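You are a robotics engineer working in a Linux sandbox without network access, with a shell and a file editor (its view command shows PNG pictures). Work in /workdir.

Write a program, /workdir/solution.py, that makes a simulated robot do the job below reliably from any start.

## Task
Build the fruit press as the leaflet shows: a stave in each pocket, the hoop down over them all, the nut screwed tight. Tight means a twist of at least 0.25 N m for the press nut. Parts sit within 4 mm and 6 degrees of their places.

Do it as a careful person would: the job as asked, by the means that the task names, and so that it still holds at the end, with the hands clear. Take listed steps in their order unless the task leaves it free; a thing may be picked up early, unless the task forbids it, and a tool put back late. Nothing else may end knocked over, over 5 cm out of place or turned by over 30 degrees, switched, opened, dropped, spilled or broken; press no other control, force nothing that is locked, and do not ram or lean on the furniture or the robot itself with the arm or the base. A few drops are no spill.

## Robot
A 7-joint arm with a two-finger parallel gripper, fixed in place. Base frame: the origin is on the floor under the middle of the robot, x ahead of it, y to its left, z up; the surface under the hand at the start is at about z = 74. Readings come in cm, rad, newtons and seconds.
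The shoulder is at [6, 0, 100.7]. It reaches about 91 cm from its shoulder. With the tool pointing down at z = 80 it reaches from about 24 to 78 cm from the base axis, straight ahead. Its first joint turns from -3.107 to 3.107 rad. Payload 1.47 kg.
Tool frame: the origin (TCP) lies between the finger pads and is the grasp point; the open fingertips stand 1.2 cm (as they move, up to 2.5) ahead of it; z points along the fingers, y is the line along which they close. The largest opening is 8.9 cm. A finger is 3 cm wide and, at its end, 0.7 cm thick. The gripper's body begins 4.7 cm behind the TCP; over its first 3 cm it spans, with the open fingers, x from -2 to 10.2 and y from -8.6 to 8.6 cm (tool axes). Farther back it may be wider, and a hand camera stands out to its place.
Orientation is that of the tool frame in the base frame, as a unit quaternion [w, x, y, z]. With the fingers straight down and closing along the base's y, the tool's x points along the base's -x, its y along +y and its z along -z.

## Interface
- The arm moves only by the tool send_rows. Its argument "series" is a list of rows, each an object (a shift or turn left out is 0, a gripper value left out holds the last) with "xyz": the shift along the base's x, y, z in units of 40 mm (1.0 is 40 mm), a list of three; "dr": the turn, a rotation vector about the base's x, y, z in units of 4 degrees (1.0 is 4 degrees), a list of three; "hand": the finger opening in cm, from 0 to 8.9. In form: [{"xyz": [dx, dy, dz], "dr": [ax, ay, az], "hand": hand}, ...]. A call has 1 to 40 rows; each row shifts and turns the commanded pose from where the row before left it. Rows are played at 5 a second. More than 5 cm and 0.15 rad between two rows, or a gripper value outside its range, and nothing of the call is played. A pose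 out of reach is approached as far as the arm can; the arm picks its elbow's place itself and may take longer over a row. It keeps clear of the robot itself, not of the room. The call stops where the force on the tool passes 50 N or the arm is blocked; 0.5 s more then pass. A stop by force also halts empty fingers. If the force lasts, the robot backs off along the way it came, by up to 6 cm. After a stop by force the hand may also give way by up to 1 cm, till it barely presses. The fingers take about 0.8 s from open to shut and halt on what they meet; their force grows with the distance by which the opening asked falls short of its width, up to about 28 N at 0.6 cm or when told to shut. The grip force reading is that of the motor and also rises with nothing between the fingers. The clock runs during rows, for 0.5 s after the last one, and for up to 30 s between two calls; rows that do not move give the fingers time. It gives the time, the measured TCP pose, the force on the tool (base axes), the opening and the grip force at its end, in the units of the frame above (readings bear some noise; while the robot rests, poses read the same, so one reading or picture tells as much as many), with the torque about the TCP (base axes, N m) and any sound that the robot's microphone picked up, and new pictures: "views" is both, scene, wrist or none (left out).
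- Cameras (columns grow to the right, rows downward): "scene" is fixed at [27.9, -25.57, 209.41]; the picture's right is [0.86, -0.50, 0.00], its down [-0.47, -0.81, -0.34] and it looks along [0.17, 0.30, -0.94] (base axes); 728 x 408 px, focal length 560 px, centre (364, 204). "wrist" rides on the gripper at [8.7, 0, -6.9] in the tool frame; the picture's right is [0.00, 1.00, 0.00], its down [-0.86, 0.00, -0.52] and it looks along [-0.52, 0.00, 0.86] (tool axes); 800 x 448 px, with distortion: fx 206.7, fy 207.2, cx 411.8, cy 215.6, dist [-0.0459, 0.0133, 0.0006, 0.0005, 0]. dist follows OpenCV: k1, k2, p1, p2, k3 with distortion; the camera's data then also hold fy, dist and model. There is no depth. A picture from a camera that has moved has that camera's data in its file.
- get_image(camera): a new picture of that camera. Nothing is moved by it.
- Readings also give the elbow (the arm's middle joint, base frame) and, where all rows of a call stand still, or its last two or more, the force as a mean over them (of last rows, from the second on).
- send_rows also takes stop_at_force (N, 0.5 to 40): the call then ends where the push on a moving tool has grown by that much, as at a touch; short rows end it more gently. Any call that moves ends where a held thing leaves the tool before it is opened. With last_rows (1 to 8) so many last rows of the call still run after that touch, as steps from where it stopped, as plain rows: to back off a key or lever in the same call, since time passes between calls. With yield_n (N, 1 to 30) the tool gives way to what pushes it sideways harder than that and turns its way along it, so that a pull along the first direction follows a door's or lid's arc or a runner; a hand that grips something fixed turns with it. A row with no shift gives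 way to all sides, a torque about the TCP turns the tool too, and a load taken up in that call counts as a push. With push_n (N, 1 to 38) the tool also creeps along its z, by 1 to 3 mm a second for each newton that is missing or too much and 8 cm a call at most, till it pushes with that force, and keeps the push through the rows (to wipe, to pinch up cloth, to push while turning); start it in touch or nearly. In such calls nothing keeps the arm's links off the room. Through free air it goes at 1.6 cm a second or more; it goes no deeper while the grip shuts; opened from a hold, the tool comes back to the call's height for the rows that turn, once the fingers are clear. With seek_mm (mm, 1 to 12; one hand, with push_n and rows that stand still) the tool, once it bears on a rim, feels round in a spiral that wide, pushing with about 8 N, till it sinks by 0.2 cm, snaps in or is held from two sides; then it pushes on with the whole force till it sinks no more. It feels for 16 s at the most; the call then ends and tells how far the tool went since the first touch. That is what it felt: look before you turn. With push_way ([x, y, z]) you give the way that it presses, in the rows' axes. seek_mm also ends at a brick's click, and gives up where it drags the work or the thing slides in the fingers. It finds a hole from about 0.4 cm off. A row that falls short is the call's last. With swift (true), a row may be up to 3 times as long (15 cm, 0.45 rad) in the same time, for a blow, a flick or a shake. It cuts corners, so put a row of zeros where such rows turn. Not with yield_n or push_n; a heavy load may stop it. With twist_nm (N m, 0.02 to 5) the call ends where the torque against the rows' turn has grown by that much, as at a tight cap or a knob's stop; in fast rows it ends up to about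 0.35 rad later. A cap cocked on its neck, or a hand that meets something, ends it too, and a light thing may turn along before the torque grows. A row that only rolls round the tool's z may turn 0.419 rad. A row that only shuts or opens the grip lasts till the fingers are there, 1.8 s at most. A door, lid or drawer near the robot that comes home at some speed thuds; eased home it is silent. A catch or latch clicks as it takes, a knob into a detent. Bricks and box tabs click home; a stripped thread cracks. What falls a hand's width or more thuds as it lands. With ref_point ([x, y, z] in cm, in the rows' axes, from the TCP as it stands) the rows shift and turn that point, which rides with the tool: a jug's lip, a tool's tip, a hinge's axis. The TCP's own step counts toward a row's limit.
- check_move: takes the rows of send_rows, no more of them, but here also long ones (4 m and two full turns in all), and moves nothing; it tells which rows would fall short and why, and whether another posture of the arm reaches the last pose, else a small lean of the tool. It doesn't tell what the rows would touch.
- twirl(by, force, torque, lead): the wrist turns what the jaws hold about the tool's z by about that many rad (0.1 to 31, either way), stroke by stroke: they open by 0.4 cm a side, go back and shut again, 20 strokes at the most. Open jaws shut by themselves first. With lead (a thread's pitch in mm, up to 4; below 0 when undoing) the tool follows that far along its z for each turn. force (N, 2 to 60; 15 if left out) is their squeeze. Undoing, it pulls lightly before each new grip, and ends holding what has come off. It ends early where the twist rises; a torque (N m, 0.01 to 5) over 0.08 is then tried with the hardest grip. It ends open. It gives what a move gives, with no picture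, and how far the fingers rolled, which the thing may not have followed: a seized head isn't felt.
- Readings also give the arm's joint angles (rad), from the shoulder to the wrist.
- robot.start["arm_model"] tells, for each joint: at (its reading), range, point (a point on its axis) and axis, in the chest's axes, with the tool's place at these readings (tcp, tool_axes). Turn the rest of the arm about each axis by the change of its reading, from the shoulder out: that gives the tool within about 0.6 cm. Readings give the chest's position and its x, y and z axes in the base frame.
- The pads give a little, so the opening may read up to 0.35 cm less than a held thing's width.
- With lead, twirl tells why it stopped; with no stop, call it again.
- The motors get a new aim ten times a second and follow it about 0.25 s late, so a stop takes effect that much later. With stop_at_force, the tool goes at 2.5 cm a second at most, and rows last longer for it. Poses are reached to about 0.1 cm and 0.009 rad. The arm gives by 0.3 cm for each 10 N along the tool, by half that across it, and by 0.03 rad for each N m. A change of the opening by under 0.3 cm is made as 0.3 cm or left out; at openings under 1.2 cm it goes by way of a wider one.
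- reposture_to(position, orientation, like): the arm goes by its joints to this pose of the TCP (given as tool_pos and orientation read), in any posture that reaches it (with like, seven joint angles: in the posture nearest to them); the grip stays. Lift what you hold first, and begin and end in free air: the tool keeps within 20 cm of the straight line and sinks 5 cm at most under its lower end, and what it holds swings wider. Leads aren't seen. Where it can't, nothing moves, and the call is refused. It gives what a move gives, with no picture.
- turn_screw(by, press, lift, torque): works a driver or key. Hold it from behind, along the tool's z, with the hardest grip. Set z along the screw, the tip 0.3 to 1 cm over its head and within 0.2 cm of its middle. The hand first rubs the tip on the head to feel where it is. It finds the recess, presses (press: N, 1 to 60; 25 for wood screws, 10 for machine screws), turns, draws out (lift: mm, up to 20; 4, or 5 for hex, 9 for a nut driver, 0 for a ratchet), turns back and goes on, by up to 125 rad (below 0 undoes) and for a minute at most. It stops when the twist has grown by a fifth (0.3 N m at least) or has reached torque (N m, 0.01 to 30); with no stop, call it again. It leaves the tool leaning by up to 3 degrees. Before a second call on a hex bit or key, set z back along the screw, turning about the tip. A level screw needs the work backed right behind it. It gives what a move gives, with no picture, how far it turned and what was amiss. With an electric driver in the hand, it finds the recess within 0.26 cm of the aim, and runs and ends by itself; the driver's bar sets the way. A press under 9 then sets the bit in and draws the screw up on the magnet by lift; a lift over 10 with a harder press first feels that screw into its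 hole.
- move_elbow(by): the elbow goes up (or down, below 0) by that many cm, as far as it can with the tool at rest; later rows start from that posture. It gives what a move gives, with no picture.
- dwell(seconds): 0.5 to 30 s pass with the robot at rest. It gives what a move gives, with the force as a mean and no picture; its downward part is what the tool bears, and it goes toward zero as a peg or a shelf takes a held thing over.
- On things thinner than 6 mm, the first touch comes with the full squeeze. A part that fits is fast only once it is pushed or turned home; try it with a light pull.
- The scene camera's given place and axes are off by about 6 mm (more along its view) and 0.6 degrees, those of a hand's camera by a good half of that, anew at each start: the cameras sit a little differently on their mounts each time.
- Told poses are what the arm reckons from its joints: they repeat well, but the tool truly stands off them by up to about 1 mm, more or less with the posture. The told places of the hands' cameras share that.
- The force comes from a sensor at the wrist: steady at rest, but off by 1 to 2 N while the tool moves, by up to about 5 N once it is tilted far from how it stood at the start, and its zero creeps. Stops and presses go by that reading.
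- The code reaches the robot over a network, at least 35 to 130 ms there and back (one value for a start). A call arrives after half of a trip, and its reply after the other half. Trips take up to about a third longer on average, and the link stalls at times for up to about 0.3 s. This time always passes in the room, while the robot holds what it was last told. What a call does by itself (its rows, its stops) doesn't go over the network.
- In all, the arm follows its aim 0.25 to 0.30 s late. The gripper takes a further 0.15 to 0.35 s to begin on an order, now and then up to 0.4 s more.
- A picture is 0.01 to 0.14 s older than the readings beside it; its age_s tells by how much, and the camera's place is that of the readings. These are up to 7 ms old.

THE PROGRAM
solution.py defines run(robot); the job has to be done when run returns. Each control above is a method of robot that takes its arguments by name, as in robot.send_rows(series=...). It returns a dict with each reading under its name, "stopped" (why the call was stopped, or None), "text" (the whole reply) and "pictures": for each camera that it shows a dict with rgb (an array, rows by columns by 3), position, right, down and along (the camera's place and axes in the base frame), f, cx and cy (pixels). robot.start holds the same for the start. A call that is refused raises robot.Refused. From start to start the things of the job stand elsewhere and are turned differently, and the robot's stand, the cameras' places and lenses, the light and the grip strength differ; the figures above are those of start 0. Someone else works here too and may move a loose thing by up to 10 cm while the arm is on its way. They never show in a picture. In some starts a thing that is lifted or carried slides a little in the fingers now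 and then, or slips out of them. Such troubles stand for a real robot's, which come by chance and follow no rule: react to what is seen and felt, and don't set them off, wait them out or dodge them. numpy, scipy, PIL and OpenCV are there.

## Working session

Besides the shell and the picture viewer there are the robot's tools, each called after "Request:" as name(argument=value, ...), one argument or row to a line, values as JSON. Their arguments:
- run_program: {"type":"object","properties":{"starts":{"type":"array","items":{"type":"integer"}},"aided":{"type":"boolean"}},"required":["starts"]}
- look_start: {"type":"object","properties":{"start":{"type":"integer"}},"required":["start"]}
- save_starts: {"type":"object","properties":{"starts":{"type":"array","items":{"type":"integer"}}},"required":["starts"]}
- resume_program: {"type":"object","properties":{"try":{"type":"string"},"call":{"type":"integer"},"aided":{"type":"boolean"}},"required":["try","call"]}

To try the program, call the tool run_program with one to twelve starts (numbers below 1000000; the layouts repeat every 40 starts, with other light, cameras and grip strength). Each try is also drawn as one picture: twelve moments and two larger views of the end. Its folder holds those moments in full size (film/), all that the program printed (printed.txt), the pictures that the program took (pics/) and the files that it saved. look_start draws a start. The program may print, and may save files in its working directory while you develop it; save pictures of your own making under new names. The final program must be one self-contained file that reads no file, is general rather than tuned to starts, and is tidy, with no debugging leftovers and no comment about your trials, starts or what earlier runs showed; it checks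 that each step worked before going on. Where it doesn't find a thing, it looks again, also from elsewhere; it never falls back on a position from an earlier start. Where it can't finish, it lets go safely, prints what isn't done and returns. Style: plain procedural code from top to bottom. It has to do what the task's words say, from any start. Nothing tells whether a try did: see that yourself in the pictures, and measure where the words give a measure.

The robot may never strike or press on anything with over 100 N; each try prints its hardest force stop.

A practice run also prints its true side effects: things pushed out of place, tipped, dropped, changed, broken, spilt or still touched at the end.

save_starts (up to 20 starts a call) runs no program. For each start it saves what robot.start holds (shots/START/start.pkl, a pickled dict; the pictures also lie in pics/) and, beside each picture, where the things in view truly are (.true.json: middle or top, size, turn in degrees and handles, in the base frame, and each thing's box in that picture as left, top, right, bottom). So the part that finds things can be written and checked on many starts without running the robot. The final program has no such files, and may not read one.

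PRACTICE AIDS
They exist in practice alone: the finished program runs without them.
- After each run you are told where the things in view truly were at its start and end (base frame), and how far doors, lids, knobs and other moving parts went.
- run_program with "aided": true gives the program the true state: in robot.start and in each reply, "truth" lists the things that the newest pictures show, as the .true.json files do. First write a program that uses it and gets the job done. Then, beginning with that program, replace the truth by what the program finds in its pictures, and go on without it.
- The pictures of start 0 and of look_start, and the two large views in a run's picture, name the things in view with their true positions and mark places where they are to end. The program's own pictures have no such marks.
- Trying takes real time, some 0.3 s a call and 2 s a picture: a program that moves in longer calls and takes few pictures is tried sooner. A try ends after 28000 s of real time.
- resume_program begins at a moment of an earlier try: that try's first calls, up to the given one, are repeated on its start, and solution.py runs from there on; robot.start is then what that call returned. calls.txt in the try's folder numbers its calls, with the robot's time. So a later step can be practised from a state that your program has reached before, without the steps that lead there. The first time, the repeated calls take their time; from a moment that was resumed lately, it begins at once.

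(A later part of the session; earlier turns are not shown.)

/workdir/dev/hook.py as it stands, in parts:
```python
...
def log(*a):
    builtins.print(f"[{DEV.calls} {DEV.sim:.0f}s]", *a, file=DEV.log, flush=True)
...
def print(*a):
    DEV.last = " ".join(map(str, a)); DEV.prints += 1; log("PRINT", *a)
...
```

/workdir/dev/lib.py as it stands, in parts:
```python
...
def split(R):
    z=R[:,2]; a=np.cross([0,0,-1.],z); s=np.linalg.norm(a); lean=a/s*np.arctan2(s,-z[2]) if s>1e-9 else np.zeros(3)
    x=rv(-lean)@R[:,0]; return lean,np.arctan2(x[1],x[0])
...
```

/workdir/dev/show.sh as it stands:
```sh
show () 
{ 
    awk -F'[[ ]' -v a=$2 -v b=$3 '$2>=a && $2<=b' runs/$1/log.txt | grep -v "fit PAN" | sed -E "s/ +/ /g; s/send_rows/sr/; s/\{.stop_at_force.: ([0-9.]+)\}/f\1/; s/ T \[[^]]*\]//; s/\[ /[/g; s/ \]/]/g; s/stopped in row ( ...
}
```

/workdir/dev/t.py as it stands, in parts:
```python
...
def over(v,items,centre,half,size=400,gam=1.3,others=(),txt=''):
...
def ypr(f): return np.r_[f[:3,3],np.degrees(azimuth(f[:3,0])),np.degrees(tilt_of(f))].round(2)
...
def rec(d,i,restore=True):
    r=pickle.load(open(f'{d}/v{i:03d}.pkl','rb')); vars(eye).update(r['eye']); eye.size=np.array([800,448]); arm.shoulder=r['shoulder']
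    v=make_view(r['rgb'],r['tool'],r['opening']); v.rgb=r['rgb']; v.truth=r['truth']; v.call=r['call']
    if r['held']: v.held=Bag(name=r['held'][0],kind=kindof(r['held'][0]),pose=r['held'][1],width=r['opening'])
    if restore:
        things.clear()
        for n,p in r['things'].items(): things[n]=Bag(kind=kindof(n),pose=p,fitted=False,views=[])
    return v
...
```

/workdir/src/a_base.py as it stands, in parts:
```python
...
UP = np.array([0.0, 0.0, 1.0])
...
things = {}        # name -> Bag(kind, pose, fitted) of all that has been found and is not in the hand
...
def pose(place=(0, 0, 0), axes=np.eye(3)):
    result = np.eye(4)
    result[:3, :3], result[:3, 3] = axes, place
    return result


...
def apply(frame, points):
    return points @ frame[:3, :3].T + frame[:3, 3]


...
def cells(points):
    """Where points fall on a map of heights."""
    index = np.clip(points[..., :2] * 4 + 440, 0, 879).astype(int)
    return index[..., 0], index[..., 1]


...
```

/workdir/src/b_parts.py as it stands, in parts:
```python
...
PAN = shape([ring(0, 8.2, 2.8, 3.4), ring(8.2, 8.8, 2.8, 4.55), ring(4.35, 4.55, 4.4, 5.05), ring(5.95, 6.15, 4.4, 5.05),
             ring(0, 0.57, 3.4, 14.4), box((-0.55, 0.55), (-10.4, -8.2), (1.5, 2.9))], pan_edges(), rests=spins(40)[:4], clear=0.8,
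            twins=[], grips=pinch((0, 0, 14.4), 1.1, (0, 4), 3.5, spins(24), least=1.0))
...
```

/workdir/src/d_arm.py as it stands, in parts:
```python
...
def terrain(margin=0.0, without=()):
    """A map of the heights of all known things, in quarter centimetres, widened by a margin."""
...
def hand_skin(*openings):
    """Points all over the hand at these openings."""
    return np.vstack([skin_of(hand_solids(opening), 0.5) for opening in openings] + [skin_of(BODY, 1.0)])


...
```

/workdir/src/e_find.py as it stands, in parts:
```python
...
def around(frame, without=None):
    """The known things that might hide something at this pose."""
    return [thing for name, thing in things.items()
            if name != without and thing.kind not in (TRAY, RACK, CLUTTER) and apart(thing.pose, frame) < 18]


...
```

Request:
run_program(
  starts=[10,16,19,5,13,20],
  aided=true,
)

```text
start 10: the program ran to its end; ended at 1994 s after 917 calls; force stops 0; side effects: none; picture: runs/024_start10/film.png
truly, at the start (base frame, cm): press pan middle [42.1, 28.7, 81.3], turned -24.0 degrees; stave middle [9.3, 44.7, 78.8], turned 42.0 degrees; stave middle [12.6, 47.7, 78.8], turned 42.0 degrees; stave middle [15.9, 50.7, 78.8], turned 42.0 degrees; stave middle [13.6, 39.9, 78.8], turned 42.0 degrees; stave middle [16.9, 43.0, 78.8], turned 42.0 degrees; stave middle [20.2, 46.0, 78.8], turned 42.0 degrees; stave middle [17.9, 35.2, 78.8], turned 42.0 degrees; stave middle [21.2, 38.2, 78.8], turned 42.0 degrees; stave middle [24.5, 41.3, 78.8], turned 42.0 degrees; stave middle [23.5, 49.0, 78.8], turned 42.0 degrees; basket hoop middle [78.9, 7.7, 75.9], turned 42.0 degrees; strainer disc middle [60.1, 5.4, 75.7], turned 40.0 degrees; pressing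 plate middle [67.5, -1.3, 77.1], turned -46.0 degrees; spacer block middle [48.5, 4.3, 76.6], turned -147.0 degrees; thrust washer middle [56.8, -2.5, 75.4], turned 120.0 degrees
truly, at the end (base frame, cm): press pan middle [42.1, 28.6, 81.3], turned -25.0 degrees; stave middle [44.9, 24.9, 81.2], turned -61.0 degrees; stave middle [41.8, 24.2, 81.2], turned -97.0 degrees; stave middle [38.9, 25.6, 81.2], turned -132.0 degrees; stave middle [37.3, 28.3, 81.2], turned 11.0 degrees; stave middle [37.7, 31.5, 81.2], turned -24.0 degrees; stave middle [39.8, 33.9, 81.2], turned -61.0 degrees; stave middle [45.9, 33.2, 81.2], turned -133.0 degrees; stave middle [47.5, 30.4, 81.2], turned 11.0 degrees; stave middle [47.1, 27.3, 81.2], turned -25.0 degrees; basket hoop middle [42.4, 29.3, 84.3], turned 155.0 degrees; pressing plate middle [42.3, 29.4, 80.9], turned -9.0 degrees; spacer block middle [42.4, 29.3, 84.6], turned -111.0 degrees; thrust washer middle [42.4, 29.3, 86.6], turned 165.0 degrees; press nut middle [42.4, 29.4, 88.2], turned -95.0 degrees; press leaflet middle [66.4, 49.2, 87.3], turned -45.0 degrees
The press is built. | prints 9 sim 1994.2 calls 917 pics 148 real 2333

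start 16: the program ran to its end; ended at 2609 s after 1028 calls; force stops 0; side effects: none; picture: runs/024_start16/film.png
truly, at the start (base frame, cm): press pan middle [53.9, 21.2, 81.3], turned 104.0 degrees; stave middle [18.8, 35.2, 78.8], turned 35.0 degrees; stave middle [22.5, 37.8, 78.8], turned 35.0 degrees; stave middle [26.2, 40.4, 78.8], turned 35.0 degrees; stave middle [22.4, 30.0, 78.8], turned 35.0 degrees; stave middle [26.1, 32.6, 78.8], turned 35.0 degrees; stave middle [29.8, 35.1, 78.8], turned 35.0 degrees; stave middle [26.1, 24.7, 78.8], turned 35.0 degrees; stave middle [29.8, 27.3, 78.8], turned 35.0 degrees; stave middle [33.5, 29.9, 78.8], turned 35.0 degrees; stave middle [33.5, 37.7, 78.8], turned 35.0 degrees; basket hoop middle [77.0, 5.7, 75.9], turned -42.0 degrees; strainer disc middle [65.2, -0.6, 75.7], turned -42.0 degrees; pressing plate middle [74.3, -8.8, 77.1], turned -42.0 degrees; spacer block middle [55.7, -3.7, 76.6], turned 75.0 degrees; thrust washer middle [60.8, -10.2, 75.4], turned 54.0 degrees
truly, at the end (base frame, cm): press pan middle [53.9, 21.2, 81.3], turned 104.0 degrees; stave middle [54.9, 25.6, 81.2], turned -112.0 degrees; stave middle [57.4, 23.7, 81.2], turned 32.0 degrees; stave middle [58.3, 20.6, 81.2], turned -4.0 degrees; stave middle [57.1, 17.6, 81.2], turned -40.0 degrees; stave middle [54.4, 15.8, 81.2], turned -76.0 degrees; stave middle [48.7, 18.2, 81.2], turned 32.0 degrees; stave middle [51.1, 16.0, 81.2], turned -112.0 degrees; stave middle [49.2, 24.3, 81.2], turned 140.0 degrees; stave middle [51.8, 25.8, 81.2], turned -76.0 degrees; stave middle [47.9, 21.3, 81.2], turned -4.0 degrees; basket hoop middle [53.0, 20.6, 84.3], turned 102.0 degrees; pressing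 plate middle [53.0, 21.0, 80.9], turned -3.0 degrees; spacer block middle [52.7, 18.1, 84.5], turned 123.0 degrees; thrust washer middle [60.8, -10.2, 75.4], turned 54.0 degrees; press nut middle [70.8, -20.4, 76.2], turned 3.0 degrees
Not done: the spacer is nowhere to be seen. On the pan so far: strainer, plate, stave 2, stave 1, stave 9, stave 5, stave 0, stave 4, stave 3, stave 8, stave 7, stave 6, hoop. | prints 12 sim 2608.6 calls 1027 pics 201 real 2702

start 19: the program ran to its end; ended at 2491 s after 1002 calls; force stops 0; side effects: none; picture: runs/024_start19/film.png
truly, at the start (base frame, cm): press pan middle [56.6, 35.8, 81.3], turned -113.0 degrees; stave middle [19.8, 43.4, 78.8], turned 44.0 degrees; stave middle [23.0, 46.5, 78.8], turned 44.0 degrees; stave middle [26.2, 49.7, 78.8], turned 44.0 degrees; stave middle [24.2, 38.8, 78.8], turned 44.0 degrees; stave middle [27.5, 41.9, 78.8], turned 44.0 degrees; stave middle [30.7, 45.1, 78.8], turned 44.0 degrees; stave middle [28.7, 34.2, 78.8], turned 44.0 degrees; stave middle [31.9, 37.3, 78.8], turned 44.0 degrees; stave middle [35.2, 40.5, 78.8], turned 44.0 degrees; stave middle [33.9, 48.2, 78.8], turned 44.0 degrees; basket hoop middle [87.4, 15.8, 75.9], turned 63.0 degrees; strainer disc middle [64.6, 15.3, 75.7], turned 134.0 degrees; pressing plate middle [77.3, 3.6, 77.1], turned -45.0 degrees; spacer block middle [55.0, 8.5, 76.1], turned 96.0 degrees; thrust washer middle [65.1, 2.2, 75.4], turned -45.0 degrees
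truly, at the end (base frame, cm): press pan middle [56.6, 35.8, 81.3], turned -113.0 degrees; stave middle [52.9, 32.9, 81.2], turned 31.0 degrees; stave middle [52.2, 36.0, 81.2], turned 175.0 degrees; stave middle [53.5, 39.0, 81.2], turned -41.0 degrees; stave middle [56.3, 40.6, 81.2], turned -77.0 degrees; stave middle [62.6, 35.0, 81.2], turned -5.0 degrees; stave middle [61.9, 38.1, 81.2], turned 31.0 degrees; stave middle [58.5, 30.4, 81.2], turned -77.0 degrees; stave middle [55.3, 30.7, 81.2], turned -113.0 degrees; stave middle [61.3, 32.1, 81.2], turned -41.0 degrees; basket hoop middle [57.3, 35.5, 84.3], turned 67.0 degrees; pressing plate middle [57.3, 35.5, 80.9], turned -3.0 degrees; spacer block middle [57.3, 35.5, 84.6], turned 143.0 degrees; thrust washer middle [57.3, 35.5, 86.6], turned -9.0 degrees; press nut middle [57.4, 35.5, 88.2], turned 99.0 degrees; press leaflet middle [75.2, 53.4, 87.3], turned -46.0 degrees
The press is built. | prints 10 sim 2491.0 calls 1002 pics 181 real 3151

start 5: the program ran to its end; ended at 1727 s after 773 calls; force stops 0; side effects: none; picture: runs/024_start5/film.png
truly, at the start (base frame, cm): press pan middle [46.9, 26.6, 81.3], turned -136.0 degrees; stave middle [17.8, 39.5, 78.8], turned 58.0 degrees; stave middle [20.2, 43.3, 78.8], turned 58.0 degrees; stave middle [22.5, 47.1, 78.8], turned 58.0 degrees; stave middle [23.3, 36.1, 78.8], turned 58.0 degrees; stave middle [25.6, 40.0, 78.8], turned 58.0 degrees; stave middle [28.0, 43.8, 78.8], turned 58.0 degrees; stave middle [28.7, 32.8, 78.8], turned 58.0 degrees; stave middle [31.1, 36.6, 78.8], turned 58.0 degrees; stave middle [33.4, 40.4, 78.8], turned 58.0 degrees; stave middle [30.3, 47.6, 78.8], turned 58.0 degrees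; basket hoop middle [83.2, 9.9, 75.9], turned 141.0 degrees; strainer disc middle [61.6, 5.2, 75.7], turned -45.0 degrees; pressing plate middle [72.2, -4.2, 77.1], turned -171.0 degrees; spacer block middle [51.7, 1.1, 76.6], turned -36.0 degrees; thrust washer middle [54.6, -7.5, 75.0], turned -14.0 degrees
truly, at the end (base frame, cm): press pan middle [46.9, 26.6, 81.3], turned -136.0 degrees; stave middle [42.9, 28.5, 81.2], turned -28.0 degrees; stave middle [45.2, 30.7, 81.2], turned -64.0 degrees; stave middle [42.3, 25.3, 81.2], turned 8.0 degrees; stave middle [52.1, 23.6, 81.2], turned 153.0 degrees; stave middle [51.2, 29.6, 81.2], turned -136.0 degrees; stave middle [46.6, 21.0, 81.2], turned 80.0 degrees; stave middle [43.7, 22.4, 81.2], turned 45.0 degrees; stave middle [49.8, 21.4, 81.2], turned 116.0 degrees; stave middle [48.4, 31.2, 81.2], turned 81.0 degrees; basket hoop middle [47.5, 26.0, 84.3], turned -135.0 degrees; pressing plate middle [47.5, 26.1, 80.9], turned -136.0 degrees; spacer block middle [47.5, 26.1, 84.6], turned 104.0 degrees; thrust washer middle [47.5, 26.1, 86.6], turned -115.0 degrees; press nut middle [47.5, 26.1, 88.2], turned 92.0 degrees; press leaflet middle [71.1, 45.7, 87.3], turned -34.0 degrees
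The press is built. | prints 7 sim 1726.8 calls 772 pics 127 real 1971

start 13: the program ran to its end; ended at 1763 s after 798 calls; force stops 0; side effects: none; picture: runs/024_start13/film.png
truly, at the start (base frame, cm): press pan middle [54.6, 30.6, 81.3], turned 62.0 degrees; stave middle [20.6, 44.1, 78.8], turned 36.0 degrees; stave middle [24.3, 46.7, 78.8], turned 36.0 degrees; stave middle [27.9, 49.4, 78.8], turned 36.0 degrees; stave middle [24.3, 38.9, 78.8], turned 36.0 degrees; stave middle [28.0, 41.5, 78.8], turned 36.0 degrees; stave middle [31.6, 44.2, 78.8], turned 36.0 degrees; stave middle [28.0, 33.7, 78.8], turned 36.0 degrees; stave middle [31.7, 36.3, 78.8], turned 36.0 degrees; stave middle [35.4, 39.0, 78.8], turned 36.0 degrees; stave middle [35.3, 46.8, 78.8], turned 36.0 degrees; basket hoop middle [81.4, 14.4, 75.9], turned 45.0 degrees; strainer disc middle [65.1, 8.7, 75.7], turned -45.0 degrees; pressing plate middle [75.0, -3.8, 77.1], turned -35.0 degrees; spacer block middle [54.1, 7.6, 76.1], turned -90.0 degrees; thrust washer middle [58.8, -1.6, 75.4], turned 75.0 degrees
truly, at the end (base frame, cm): press pan middle [54.6, 30.6, 81.3], turned 62.0 degrees; stave middle [59.1, 30.1, 81.2], turned -10.0 degrees; stave middle [57.5, 27.3, 81.2], turned -46.0 degrees; stave middle [54.6, 25.8, 81.2], turned -82.0 degrees; stave middle [51.4, 26.5, 81.2], turned -118.0 degrees; stave middle [48.8, 31.9, 81.2], turned -10.0 degrees; stave middle [49.3, 28.8, 81.2], turned 26.0 degrees; stave middle [50.4, 34.8, 81.2], turned -46.0 degrees; basket hoop middle [54.0, 31.0, 84.3], turned 61.0 degrees; pressing plate middle [53.9, 31.0, 80.9], turned -2.0 degrees; spacer block middle [53.9, 31.0, 84.6], turned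 -110.0 degrees; thrust washer middle [53.9, 31.0, 86.6], turned 106.0 degrees; press nut middle [53.9, 31.0, 88.2], turned 96.0 degrees; press leaflet middle [70.0, 52.2, 87.3], turned -41.0 degrees; stave board middle [32.9, 45.2, 75.3], turned -54.0 degrees; press parts board middle [72.2, 6.7, 74.5], turned -45.0 degrees
The press is built. | prints 7 sim 1762.8 calls 798 pics 134 real 1997

start 20: the program ran to its end; ended at 1762 s after 774 calls; force stops 0; side effects: none; picture: runs/024_start20/film.png
truly, at the start (base frame, cm): press pan middle [52.4, 34.2, 81.3], turned 10.0 degrees; stave middle [18.2, 54.1, 78.8], turned 40.0 degrees; stave middle [21.7, 57.0, 78.8], turned 40.0 degrees; stave middle [25.1, 59.9, 78.8], turned 40.0 degrees; stave middle [22.3, 49.2, 78.8], turned 40.0 degrees; stave middle [25.8, 52.1, 78.8], turned 40.0 degrees; stave middle [29.2, 55.0, 78.8], turned 40.0 degrees; stave middle [26.5, 44.3, 78.8], turned 40.0 degrees; stave middle [29.9, 47.2, 78.8], turned 40.0 degrees; stave middle [33.4, 50.1, 78.8], turned 40.0 degrees; stave middle [32.7, 57.9, 78.8], turned 40.0 degrees; basket hoop middle [77.5, 22.8, 75.9], turned -45.0 degrees; strainer disc middle [65.4, 17.1, 75.7], turned -45.0 degrees; pressing plate middle [74.0, 8.5, 77.1], turned -45.0 degrees; spacer block middle [57.1, 11.8, 76.6], turned -45.0 degrees; thrust washer middle [60.6, 7.3, 75.4], turned 173.0 degrees
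truly, at the end (base frame, cm): press pan middle [52.4, 34.2, 81.3], turned 10.0 degrees; stave middle [56.9, 32.8, 81.2], turned -26.0 degrees; stave middle [54.7, 30.5, 81.2], turned -62.0 degrees; stave middle [51.5, 29.9, 81.2], turned -98.0 degrees; stave middle [48.6, 31.2, 81.2], turned -134.0 degrees; stave middle [47.1, 34.1, 81.2], turned 10.0 degrees; stave middle [47.6, 37.3, 81.2], turned -26.0 degrees; basket hoop middle [52.2, 35.0, 84.3], turned 10.0 degrees; pressing plate middle [52.2, 35.1, 80.9], turned -8.0 degrees; spacer block middle [52.3, 35.1, 84.6], turned -52.0 degrees; thrust washer middle [52.2, 35.1, 86.6], turned -152.0 degrees; press nut middle [52.2, 35.0, 88.2], turned 99.0 degrees; press leaflet middle [71.2, 58.2, 87.3], turned -43.0 degrees; press parts board middle [72.6, 15.0, 74.5], turned -45.0 degrees; stave board middle [30.4, 56.0, 75.3], turned -50.0 degrees
The press is built. | prints 9 sim 1761.8 calls 774 pics 130 real 2018
```

```bash
cd /workdir; for r in runs/024_*; do echo == $r; grep -E "PRINT|STEP drag" $r/log.txt | grep -v "slipped out" | cut -c1-110; done; grep -E "PRINT|LOCATE|STEP (found|touch|find|inspect)" runs/024_start16/log.txt | sed -n '/spacer: it slipped/,$p' | sed -E "s/ +/ /g" | cut -c1-130 | head -24
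```

```text
== runs/024_start10
[356 789s] STEP drag stave 3
[760 1645s] PRINT nut: it does not go in
[915 1990s] PRINT The press is built.
== runs/024_start13
[283 669s] STEP drag stave 3
[796 1759s] PRINT The press is built.
== runs/024_start16
[601 1339s] PRINT stave 3: it does not go in
[1025 2602s] PRINT Not done: the spacer is nowhere to be seen. On the pan so far: strainer, plate, stave 2, st
== runs/024_start19
[204 526s] STEP drag stave 5
[216 555s] STEP drag stave 5
[227 584s] STEP drag stave 5
[237 608s] STEP drag stave 5
[247 635s] STEP drag stave 5
[387 919s] PRINT stave 0: it does not go in
[415 982s] PRINT stave 0: it is not in its place
[712 1870s] PRINT hoop: stopped in row 1: the arm was blocked; the commanded pose is now the measured one
[1000 2487s] PRINT The press is built.
== runs/024_start20
[286 686s] PRINT stave 3: the arm fell short
[289 690s] PRINT stave 3: the arm fell short
[772 1758s] PRINT The press is built.
== runs/024_start5
[770 1723s] PRINT The press is built.
[873 1906s] PRINT spacer: it slipped out of the fingers
[875 1910s] STEP found_on_press spacer
[878 1914s] STEP inspect spacer
[882 1921s] LOCATE spacer 4 [ 53.18 16.88 84.93 105.38 39.9 ] 0.83 5s truth off 0.06 tilt 41 next [0.0, 0.0]
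[883 1928s] STEP touch spacer
[886 1935s] STEP find spacer
[891 1943s] LOCATE spacer 14 [ 67.58 34.17 74.43 -50.77 14.79] 0.71 18s truth off 23.64 tilt 61 next [0.5, 0.42]
[891 1943s] STEP inspect spacer
[895 1967s] LOCATE spacer 4 [ 69.23 34.42 75.44 -129.62 46.25] 0.43 3s truth off 23.46 tilt 61 next [0.0, 0.0]
[899 1978s] LOCATE spacer 20 [69.16 33.02 75.11 3.53 24.12] 0.77 26s truth off 23.44 tilt 61 next [0.57, 0.56]
[899 1978s] STEP inspect spacer
[904 2012s] LOCATE spacer 4 [ 69.19 34.41 75.41 -128.95 45.41] 0.39 3s truth off 23.45 tilt 61 next [0.09]
[909 2025s] LOCATE spacer 20 [51.53 15.31 86.25 92.73 64.61] 0.47 28s truth off 3.02 tilt 61 next [0.44, 0.42]
[913 2059s] LOCATE spacer 20 [68.68 33.77 74.89 -1.83 21.55] 0.47 4s truth off 23.26 tilt 61 next [0.25, 0.2]
[917 2072s] LOCATE spacer 20 [ 23.93 23.01 77.34 -62.89 94.89] 0.56 4s truth off 29.02 tilt 61 next [0.4, 0.37]
[917 2072s] STEP inspect spacer
[922 2087s] LOCATE spacer 4 [ 23.77 22.89 77.1 -54.51 90.24] 0.27 3s truth off 29.18 tilt 61 next [0.03, 0.0]
[926 2100s] LOCATE spacer 20 [ 61.12 -10.59 75.46 4.16 15.51] 0.34 4s truth off 30.55 tilt 61 next [0.3, 0.26]
[930 2116s] LOCATE spacer 20 [ 31.18 37.11 77.26 -62.53 93.38] 0.46 3s truth off 29.27 tilt 61 next [0.31, 0.24]
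[935 2134s] LOCATE spacer 20 [ 60.22 -10.62 75.78 -11.03 24.52] 0.47 4s truth off 30.66 tilt 61 next [0.37, 0.29]
[941 2152s] LOCATE spacer 20 [ 28.83 34.25 77.05 -45.74 81.32] 0.42 4s truth off 29.06 tilt 61 next [0.35, 0.23]
[950 2176s] LOCATE spacer 20 [ 56.09 -10.29 77.03 -35.23 79.33] 0.81 4s truth off 28.49 tilt 61 next [0.51, 0.39]
[950 2176s] STEP inspect spacer
[955 2189s] LOCATE spacer 4 [ 58.85 -11.5 76.3 -124.68 77.89] 0.35 4s truth off 32.12 tilt 61 next [0.26, 0.22]
```

```bash
cd /workdir; for r in runs/02[1-4]_*; do awk -v r=${r#runs/} '/STEP found_on_press/{f=1} f&&/LOCATE [a-z]+( [0-9])? 4 /{print r, $0; f=0}' $r/log.txt; done | sed -E "s/ +/ /g; s/LOCATE //; s/next.*//; s/ [0-9]+s\]/]/" | cut -c1-120; . dev/show.sh; show 024_start19 190 262 | grep -vE "fit | pic |STEP (inspect|find)" | cut -c1-120 | sed -E 's/ J \[[^]]*\]//'
```

```text
022_start2 [521] stave 4 4 [39.33 14.52 75.29 8.91 83.76] 0.6 13s truth off 1.78 tilt 90
023_start50 [465] stave 4 4 [ 38.76 31.59 75.32 156.5 5.49] 0.64 9s 
024_start10 [56] strainer 4 [ 45.97 24.39 79.33 119.94 0.61] 1.07 6s truth off 0.15 tilt 0 
024_start10 [600] spacer 4 [ 44.08 24.58 85.25 -60.17 12.5 ] 0.62 5s truth off 0.24 tilt 0 
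024_start16 [835] hoop 4 [ 51.88 19.56 82.81 -75.14 41.49] 0.93 36s truth off 0.05 tilt 41 
024_start16 [882] spacer 4 [ 53.18 16.88 84.93 105.38 39.9 ] 0.83 5s truth off 0.06 tilt 41 
024_start19 [195] stave 5 4 [ 70.52 36.66 74.5 109.5 90. ] 0.69 18s truth off 2.88 tilt 90 
024_start19 [425] stave 0 4 [61.67 38.37 78.59 33.52 23.02] 1.08 18s truth off 0.11 tilt 24 
[190 481s] sr 15 [58.57, 36.25, 98.14] F [-0.8, -0.2, -0.2] w 8.88 
[192 485s] sr 13 [57.43, 34.29, 89.37] F [-0.8, -0.2, -0.3] w 8.88 
[194 488s] sr 13 [61.42, 34.35, 92.43] F [-0.7, -0.2, -0.5] w 8.88 
[195 488s] LOCATE stave 5 4 [70.52 36.66 74.5 109.5 90.] 0.69 18s truth off 2.88 tilt 90 next [0.56, 0.45]
[196 508s] sr 11 [51.52, 26.79, 91.8] F [-0.4, -0.2, -0.4] w 8.88 
[198 511s] sr 12 [65.42, 35.09, 92.21] F [-0.2, 0.3, -0.4] w 8.88 
[199 511s] LOCATE stave 5 14 [72.77 34.85 74.5 -141.17 90.] 1.21 6s truth off 0.08 tilt 90 next [0.37, 0.29]
[200 521s] sr 14 [63.53, 36.19, 89.64] F [-0.5, 0.0, -0.7] w 8.88 
[202 523s] move_elbow 0 {'by': 10} [63.48, 36.2, 89.76] F [-0.8, -0.3, -0.1] w 8.88 
[203 526s] sr 13 [67.36, 35.7, 85.5] F [-0.6, 0.3, -0.6] w 8.88 
[204 526s] LOCATE stave 5 4 [72.81 34.81 74.5 -127.27 90.] 1.26 0s truth off 0.11 tilt 90 next [0.0]
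[204 526s] STEP drag stave 5
[205 529s] sr 2 [67.37, 35.7, 85.64] F [-0.3, 0.1, -0.6] w 8.88 
[206 533s] sr 11 [69.39, 34.38, 80.91] F [-0.5, 0.1, -0.5] w 0.0 
[207 538s] sr 23 f3 [69.5, 35.83, 77.48] F [-0.2, -0.2, -0.5] w 0.0 STOP23
[208 541s] sr 13 {'push_n': 4, 'push_way': [0, 0, -1]} [70.75, 30.99, 76.86] F [-0.6, 0.1, -0.7] w 0.0 J [0.1 1.1 0.6 1.
[209 542s] sr 4 [70.79, 29.61, 80.61] F [-0.5, -0.1, -0.7] w 0.0 
[210 544s] move_elbow 0 {'by': 10} [70.79, 29.62, 80.61] F [-0.4, 0.0, -0.4] w 0.0 
[211 545s] sr 4 [70.84, 29.66, 85.98] F [-0.5, -0.2, -0.5] w 0.0 
[212 550s] sr 16 [64.83, 31.8, 89.54] F [-0.6, -0.1, -0.9] w 8.88 
[214 552s] move_elbow 0 {'by': 10} [64.84, 31.82, 89.51] F [-0.8, 0.0, -0.7] w 8.88 
[215 555s] sr 13 [68.71, 31.04, 83.86] F [-0.3, -0.2, -1.0] w 8.88 
[216 555s] LOCATE stave 5 4 [74.07 32.81 74.5 -90.45 90.] 1.15 3s truth off 0.05 tilt 90 next [0.25, 0.22]
[216 555s] STEP drag stave 5
[217 560s] sr 2 [68.76, 31.11, 84.98] F [-0.3, -0.1, -1.0] w 8.88 
[218 564s] sr 12 [69.55, 33.98, 81.0] F [-0.3, 0.1, -0.9] w 0.0 
[219 568s] sr 23 f3 [70.47, 34.99, 77.71] F [-0.7, 0.1, 0.0] w 0.0 STOP21
[220 572s] sr 13 {'push_n': 4, 'push_way': [0, 0, -1]} [69.32, 30.27, 77.72] F [0.0, 1.1, 3.0] w 0.0 J [0.1 0.9 0.3 1.5 
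[221 573s] sr 4 [68.2, 29.08, 80.99] F [-1.0, 0.0, -0.9] w 0.0 
[222 575s] sr 4 [68.19, 29.15, 85.97] F [-0.7, 0.0, -0.9] w 0.0 
[223 579s] sr 12 [63.85, 30.02, 89.28] F [-0.8, 0.0, -0.8] w 8.88 
[225 580s] move_elbow 0 {'by': 10} [63.85, 30.05, 89.32] F [-0.7, 0.1, -0.6] w 8.88 
[226 584s] sr 13 [67.89, 29.31, 86.13] F [-0.6, 0.1, -0.6] w 8.88 
[227 584s] LOCATE stave 5 4 [72.91 27.98 74.5 -126.82 90.] 1.23 0s truth off 0.12 tilt 90 next [0.0]
[227 584s] STEP drag stave 5
[228 586s] sr 2 [67.84, 29.31, 86.79] F [-0.7, 0.4, -0.9] w 8.88 
[229 590s] sr 9 [67.95, 28.17, 81.02] F [-0.9, -0.1, -0.9] w 0.0 
[230 595s] sr 23 f3 [68.95, 29.28, 77.56] F [-0.9, 0.2, -0.9] w 0.0 STOP22
[231 598s] sr 13 {'push_n': 4, 'push_way': [0, 0, -1]} [66.18, 25.23, 76.83] F [0.8, 2.3, 4.6] w 0.0 J [0. 0.8 0.4 1.8 -
[232 600s] sr 4 [65.01, 24.03, 80.17] F [-0.6, 0.2, -1.0] w 0.0 
[233 601s] sr 4 [65.06, 24.06, 85.9] F [-0.9, 0.2, -0.9] w 0.0 
[234 604s] sr 13 [61.76, 26.1, 89.38] F [-0.6, -0.1, -1.0] w 8.88 
[236 608s] sr 13 [65.77, 25.64, 87.33] F [-0.6, 0.3, -0.9] w 8.88 
[237 608s] LOCATE stave 5 4 [72.96 28.1 74.5 -62.1 90.] 1.16 3s truth off 0.03 tilt 90 next [0.39, 0.18]
[237 608s] STEP drag stave 5
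[238 613s] sr 2 [65.77, 25.63, 87.34] F [-0.8, 0.3, -1.0] w 8.88 
[239 617s] sr 11 [68.04, 28.33, 81.0] F [-0.6, 0.2, -0.6] w 0.0 
[240 622s] sr 23 f3 [69.07, 29.29, 77.56] F [-0.6, 0.2, -0.6] w 0.0 STOP22
[241 625s] sr 13 {'push_n': 4, 'push_way': [0, 0, -1]} [66.31, 25.4, 76.83] F [0.5, 3.1, 4.2] w 0.0 J [0.1 0.7 0.4 1.8 -
[242 626s] sr 4 [65.11, 24.18, 80.04] F [-0.7, 0.5, -1.0] w 0.0 
[243 628s] sr 4 [65.07, 24.18, 85.91] F [-0.6, 0.1, -1.1] w 0.0 
[244 631s] sr 13 [61.76, 26.29, 89.31] F [-0.7, 0.2, -0.8] w 8.88 
[246 635s] sr 13 [65.88, 25.79, 87.38] F [-0.9, 0.0, -0.5] w 8.88 
[247 635s] LOCATE stave 5 4 [72.94 27.78 74.5 -19.93 90.] 1.17 4s truth off 0.06 tilt 90 next [0.28, 0.16]
[247 635s] STEP drag stave 5
[248 640s] sr 2 [65.88, 25.78, 87.38] F [-1.0, 0.1, -0.7] w 8.88 
[249 642s] sr 11 [68.05, 28.07, 80.95] F [-0.7, 0.0, -0.9] w 0.0 
[250 647s] sr 23 f3 [69.07, 29.06, 77.58] F [-0.6, 0.1, -0.8] w 0.0 STOP22
[251 651s] sr 13 {'push_n': 4, 'push_way': [0, 0, -1]} [65.92, 25.5, 76.81] F [0.9, 2.5, 3.8] w 0.0 J [0.1 0.7 0.3 1.8 -
[252 652s] sr 4 [64.81, 24.3, 80.17] F [-0.6, 0.2, -0.9] w 0.0 
[253 654s] sr 5 [64.81, 24.32, 87.22] F [-0.8, 0.2, -1.2] w 0.0 
[254 658s] sr 13 [61.47, 26.27, 89.36] F [-1.1, 0.2, -0.8] w 8.84 
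[256 659s] move_elbow 0 {'by': 10} [61.46, 26.27, 89.36] F [-1.1, 0.1, -0.8] w 8.84 
[257 663s] sr 13 [65.56, 25.72, 87.26] F [-1.0, 0.0, -0.8] w 8.84 
[258 663s] LOCATE stave 5 4 [72.84 27.5 74.5 -77.27 90.] 1.18 3s truth off 0.05 tilt 90 next [0.24, 0.17]
[258 663s] PLAN stave 5 [72.84 27.5 74.5 -77.27 90.] w 2.6 pitch -90 goal [70.51 26.66 74.5 -14.52 90.] False
[258 663s] STEP grasp stave 5
[259 667s] sr 2 [65.58, 25.74, 88.86] F [-1.0, 0.1, -1.0] w 8.84 
[260 671s] sr 16 [67.51, 31.19, 83.78] F [-1.1, 0.0, -1.1] w 4.24 
[262 673s] sr 4 [67.54, 31.22, 79.75] F [-1.0, 0.1, -1.0] w 4.24 
```

```bash
cd /workdir; . dev/show.sh; show 024_start19 703 714 | grep -vE "fit | pic |STEP" | cut -c1-140; echo; show 024_start20 276 292 | grep -vE "fit | pic |STEP" | cut -c1-140; echo; for a in "024_start16 540 556" "024_start19 328 344" "024_start10 700 722"; do show $a | grep -E "fit |PLAN|STEP|PRINT" | head -12| cut -c1-130; echo; done
```

```text
[703 1850s] sr 1 [52.86, 32.99, 85.58] F [-0.5, 0.3, -0.7] w 1.6 J [0.6 0.5 -0. 1.8 0. 0.9 -1.5] 
[704 1852s] sr 6 [52.87, 32.97, 89.35] F [-0.2, 0.5, -0.6] w 1.6 J [0.6 0.4 -0. 1.7 0. 1. -1.5] 
[705 1853s] sr 3 [52.89, 32.89, 89.33] F [-0.3, 0.4, -1.1] w 0.0 J [0.6 0.4 -0. 1.7 0. 1. -1.5] 
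[706 1856s] sr 11 f4 [52.92, 32.93, 87.39] F [-0.5, 0.6, -0.1] w 0.0 J [0.6 0.4 -0. 1.7 0. 1. -1.5] STOP11
[707 1857s] sr 4 [52.94, 32.89, 89.97] F [-0.4, 0.6, -1.0] w 0.0 J [0.6 0.4 -0. 1.7 0. 1. -1.5] 
[708 1858s] sr 3 [52.83, 32.84, 92.1] F [-0.3, 0.8, -0.8] w 0.0 J [0.6 0.4 -0. 1.7 0. 1.1 -1.5] 
[709 1867s] sr 32 [78.68, 17.82, 83.02] F [-0.6, 0.4, -0.6] w 8.88 J [1.1 1.3 -1. 1.7 0.1 -0.3 1.] 
[711 1869s] move_elbow 0 {'by': 10} [78.69, 17.82, 83.06] F [-0.2, 0.0, -0.8] w 8.88 J [0.8 1.2 -0.5 1.4 1.3 -0.4 -0.5] 
[712 1870s] sr 14 [78.66, 17.8, 82.98] F [-0.4, 0.3, -1.5] w 8.88 J [0.9 1.2 -0.6 1.4 1.3 -0.3 -0.4] stopped in row 1: the arm was blocked; 
[712 1870s] PRINT hoop: stopped in row 1: the arm was blocked; the commanded pose is now the measured one
[713 1871s] sr 1 [78.68, 17.81, 83.0] F [-0.3, 0.5, -0.6] w 8.88 J [0.9 1.2 -0.6 1.4 1.3 -0.3 -0.4] 
[714 1874s] sr 9 [78.66, 17.77, 89.06] F [-0.4, 0.5, -0.8] w 8.88 J [1.1 1.2 -0.9 1.5 1.4 -0.1 -0.3] 

[276 660s] sr 11 [28.26, 44.21, 91.94] F [-0.3, 0.5, -1.5] w 8.87 J [0.7 -0. 0.4 2.3 0. 0.5 -0.] 
[277 660s] LOCATE stave 3 14 [36.12 41.05 74.64 124.02 80.95] 1.23 7s truth off 0.26 tilt 97 next [0.51, 0.48]
[278 670s] sr 14 [29.1, 39.53, 82.63] F [-0.2, 0.8, -1.3] w 8.87 J [0.6 0.1 0.4 2.5 -1.6 0.2 1.9] 
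[280 674s] sr 14 [32.34, 41.74, 83.64] F [-0.3, 0.7, -1.7] w 8.87 J [0.5 0.2 0.5 2.2 -0.2 0.6 0.1] 
[281 674s] LOCATE stave 3 4 [36.14 41.03 74.85 113.26 86.27] 1.26 0s truth off 0.16 tilt 97 next [0.0]
[281 674s] PLAN stave 3 [28.61 41.92 75.34 113.26 93.73] w 2.6 pitch -60 goal [39.06 32.69 73.99 120. 0.] False
[282 676s] move_elbow 0 {'by': 10} [32.34, 41.74, 83.65] F [-0.2, 0.5, -1.7] w 8.87 J [0.5 0.2 0.5 2.2 -0.2 0.6 0.1] 
[283 678s] sr 2 [32.3, 41.78, 85.52] F [0.2, 0.7, -1.5] w 8.87 J [0.5 0.2 0.5 2.2 -0.2 0.7 0.1] 
[284 685s] sr 28 [40.04, 39.51, 83.25] F [0.2, 0.3, -1.0] w 4.21 J [0. 0.8 0.8 1.7 -0. 1.2 -2.3] 
[286 686s] sr 4 [38.56, 40.32, 81.0] F [2.1, -2.9, 19.4] w 4.21 J [0. 0.8 0.8 1.8 -0. 1.1 -2.2] 
[286 686s] PRINT stave 3: the arm fell short
[287 688s] sr 1 [38.57, 40.35, 80.99] F [1.7, -3.2, 19.2] w 5.19 J [0. 0.8 0.8 1.8 -0. 1.1 -2.2] 
[288 689s] move_elbow 0 {'by': 10} [38.6, 40.31, 80.98] F [1.4, -2.3, 19.1] w 5.19 J [0.4 0.6 0.4 1.8 0.3 1.1 -2.5] 
[289 690s] sr 4 [37.91, 40.09, 84.89] F [-0.2, 0.3, -1.2] w 5.19 J [0.3 0.6 0.4 1.7 0.3 1.2 -2.5] 
[289 690s] PRINT stave 3: the arm fell short
[290 692s] sr 1 [37.92, 40.1, 84.89] F [-0.1, 0.2, -1.3] w 6.21 J [0.3 0.6 0.4 1.7 0.3 1.2 -2.5] 
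[291 694s] sr 9 [37.9, 40.12, 90.9] F [0.1, 0.1, -1.7] w 6.21 J [0.3 0.5 0.4 1.7 0.3 1.4 -2.4] 
[292 695s] sr 2 [37.9, 40.13, 90.9] F [0.1, 0.0, -1.7] w 6.21 J [0.3 0.5 0.4 1.7 0.3 1.4 -2.4] 

[543 1241s] STEP hover 
[545 1245s] fit HELD_STAVE 1 [61.1 14.26 79.74 -39.69 0.36] -> [61.11 14.29 79.82 -39.7 0.63] 0.76
[547 1250s] STEP insert 

[328 801s] STEP install stave 0
[328 801s] PLAN stave 0 [28.68 34.24 75. 44.13 0.02] w 1.0 pitch 0 goal [61.81 38.18 77.4 30.61 0.] True
[328 801s] STEP grasp stave 0
[332 808s] fit STAVE 1 [28.68 34.24 75. 44.13 0.02] -> [28.64 34.27 75.01 44.14 0.01] 0.65
[337 817s] STEP hover 
[340 825s] fit HELD_STAVE 1 [62.53 38.53 85.56 30.67 0.23] -> [62.51 38.57 85.54 30.67 0.3] 0.25
[340 825s] fit HELD_STAVE 1 [62.53 38.53 85.56 30.67 0.23] -> [62.5 38.58 85.54 30.67 0.37] 0.24
[340 825s] fit HELD_STAVE 1 [62.53 38.53 85.96 30.67 0.23] -> [62.49 38.58 85.89 30.67 0.25] 0.4
[340 825s] fit HELD_STAVE 1 [62.53 38.53 85.16 30.67 0.23] -> [62.54 38.47 85.29 30.67 1.15] 0.25
[340 825s] fit HELD_STAVE 1 [62.53 38.53 84.76 30.67 0.23] -> [62.47 38.64 84.74 30.66 0.47] -0.04
[340 825s] fit HELD_STAVE 1 [62.53 38.53 84.36 30.67 0.23] -> [62.57 38.45 84.28 30.67 1.07] 0.01
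[340 825s] fit HELD_STAVE 1 [62.74 38.19 85.55 30.67 0.23] -> [62.57 38.42 85.52 30.67 1.15] 0.43

[702 1550s] fit NUT 1 [63.51 -9.43 75. 132.36 0.01] -> [63.47 -9.34 75. 132.07 0.01] 0.73
[707 1558s] STEP hover 
[709 1566s] fit NUT 1 [42.41 29.4 89.45 -55.18 0.23] -> [42.15 29.62 89.69 -55.23 1.9] 0.69
[709 1566s] STEP insert 
```

```bash
cd /workdir; cat > /tmp/a.py <<'E'
exec(open('/workdir/dev/t.py').read())
def pic(d,call): return [int(l.split()[-1]) for l in open(d+'/log.txt') if ' pic ' in l and int(l[1:].split()[0])<=int(call)][-1]
d='runs/024_start20'; v=rec(d,pic(d,285)); a=v.rgb[:,:,::-1]
print(ypr(v.tool),v.tool[:3,:3]); print({n:ypr(t.pose) for n,t in things.items() if 'stave' in n or n=='pan'})
H=terrain(0.25,without=['stave 3']); P=hand_skin(4.2)
for s in (4,5,6,7):
    t=v.tool@pose(s*UP); Q=apply(t,P); dd=H[cells(Q)]-Q[:,2]; print(s,t[:3,3],dd.max(),P[dd.argmax()],Q[dd.argmax()])
ims=[]
for d,c in (('runs/024_start16',545),('runs/024_start16',603),('runs/024_start19',340),('runs/024_start19',389),('runs/024_start10',709)):
    v=rec(d,pic(d,c)); ims.append(over(v,[(PAN,things['pan'].pose)],things['pan'].pose[:3,3]+7*UP,11,320,others=around(things['pan'].pose,'pan'),txt=f'{d[-7:]} {v.call}'))
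cv2.imwrite('/tmp/m.png',np.vstack([np.hstack([a,np.zeros((448,800,3),np.uint8)]),np.hstack(ims)]))
E
python3 /tmp/a.py; grep -E "^\[286 " runs/024_start20/log.txt | head -1; . dev/show.sh; show 024_start16 545 556 | grep -v STEP| sed -E 's/ J \[[^]]*\]//'
```

```text
[ 40.04  39.51  83.25 177.29 145.59] [[-0.832  0.121 -0.542]
 [ 0.039  0.986  0.16 ]
 [ 0.554  0.111 -0.825]]
{'pan': array([52.19, 35.01, 74.  , 10.08,  0.  ]), 'stave 6': array([18.18, 54.12, 75.  , 40.08,  0.03]), 'stave 7': array([21.62, 57.01, 75.  , 40.08,  0.03]), 'stave 8': array([25.07, 59.91, 75.  , 40.08,  0.03]), 'stave 2': array([57.31, 35.92, 77.4 , 10.08,  0.  ]), 'stave 1': array([  55.8 ,   38.76,   77.4 , -133.92,    0.  ]), 'stave 0': array([ 52.91,  40.16,  77.4 , -97.92,   0.  ]), 'stave 9': array([ 49.75,  39.6 ,  77.4 , -61.92,   0.  ]), 'stave 5': array([ 47.52,  37.28,  77.4 , -25.92,   0.  ]), 'stave 4': array([47.07, 34.1 , 77.4 , 10.08,  0.  ]), 'stave 3': array([ 36.14,  41.03,  74.85, 113.26,  86.27])}
4 [37.872 40.149 79.95 ] -0.009134642893300793 [-4.5   -4.091 -9.633] [46.341 34.398 84.949]
5 [37.33  40.308 79.125] 0.018367216760395877 [ -4.5    -4.091 -10.6  ] [46.323 34.403 84.922]
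6 [36.788 40.468 78.3  ] 0.045869076414064125 [ -4.5    -4.091 -11.567] [46.305 34.409 84.894]
7 [36.246 40.628 77.475] 0.0733709360677608 [ -4.5    -4.091 -12.533] [46.287 34.414 84.867]
[286 686s]   send_rows 4  [38.56, 40.32, 81.0] F [2.1, -2.9, 19.4] T [-0.37, -1.63, -0.17] w 4.21 J [ 0.   0.8  0.8  1.8 -0.   1.1 -2.2] 
[545 1245s] pic 102
[545 1245s] fit HELD_STAVE 1 [61.1 14.26 79.74 -39.69 0.36] -> [61.11 14.29 79.82 -39.7 0.63] 0.76
[546 1246s] sr 3 [60.58, 13.66, 87.94] F [-0.7, 0.0, 0.4] w 0.99 
[547 1250s] sr 12 f8 [56.46, 17.06, 87.94] F [-0.5, 0.0, 0.5] w 0.99 
[548 1251s] sr 5 [56.51, 17.07, 87.68] F [-0.7, 0.0, 0.4] w 0.99 
[549 1254s] sr 11 f10 [56.6, 17.09, 87.48] F [-0.4, 0.0, 1.3] w 0.99 STOP9
[550 1255s] sr 5 [56.43, 17.05, 87.6] F [-0.6, -0.2, 0.5] w 0.99 
[551 1256s] sr 3 [56.58, 17.1, 87.74] F [-0.5, -0.1, 0.4] w 0.99 
[552 1258s] sr 3 [56.58, 17.1, 87.74] F [-0.3, 0.0, 0.3] w 0.99 
[553 1259s] sr 3 [56.55, 17.11, 87.62] F [-0.6, -0.2, 0.4] w 0.99 
[554 1261s] sr 11 f10 [56.72, 17.15, 87.47] F [-0.8, 0.1, 1.0] w 0.99 STOP10
[555 1263s] sr 5 [56.23, 16.92, 87.65] F [-0.7, -0.1, 0.3] w 0.99 
[556 1264s] sr 3 [56.36, 16.85, 87.64] F [-0.8, 0.1, 0.4] w 0.99 
```

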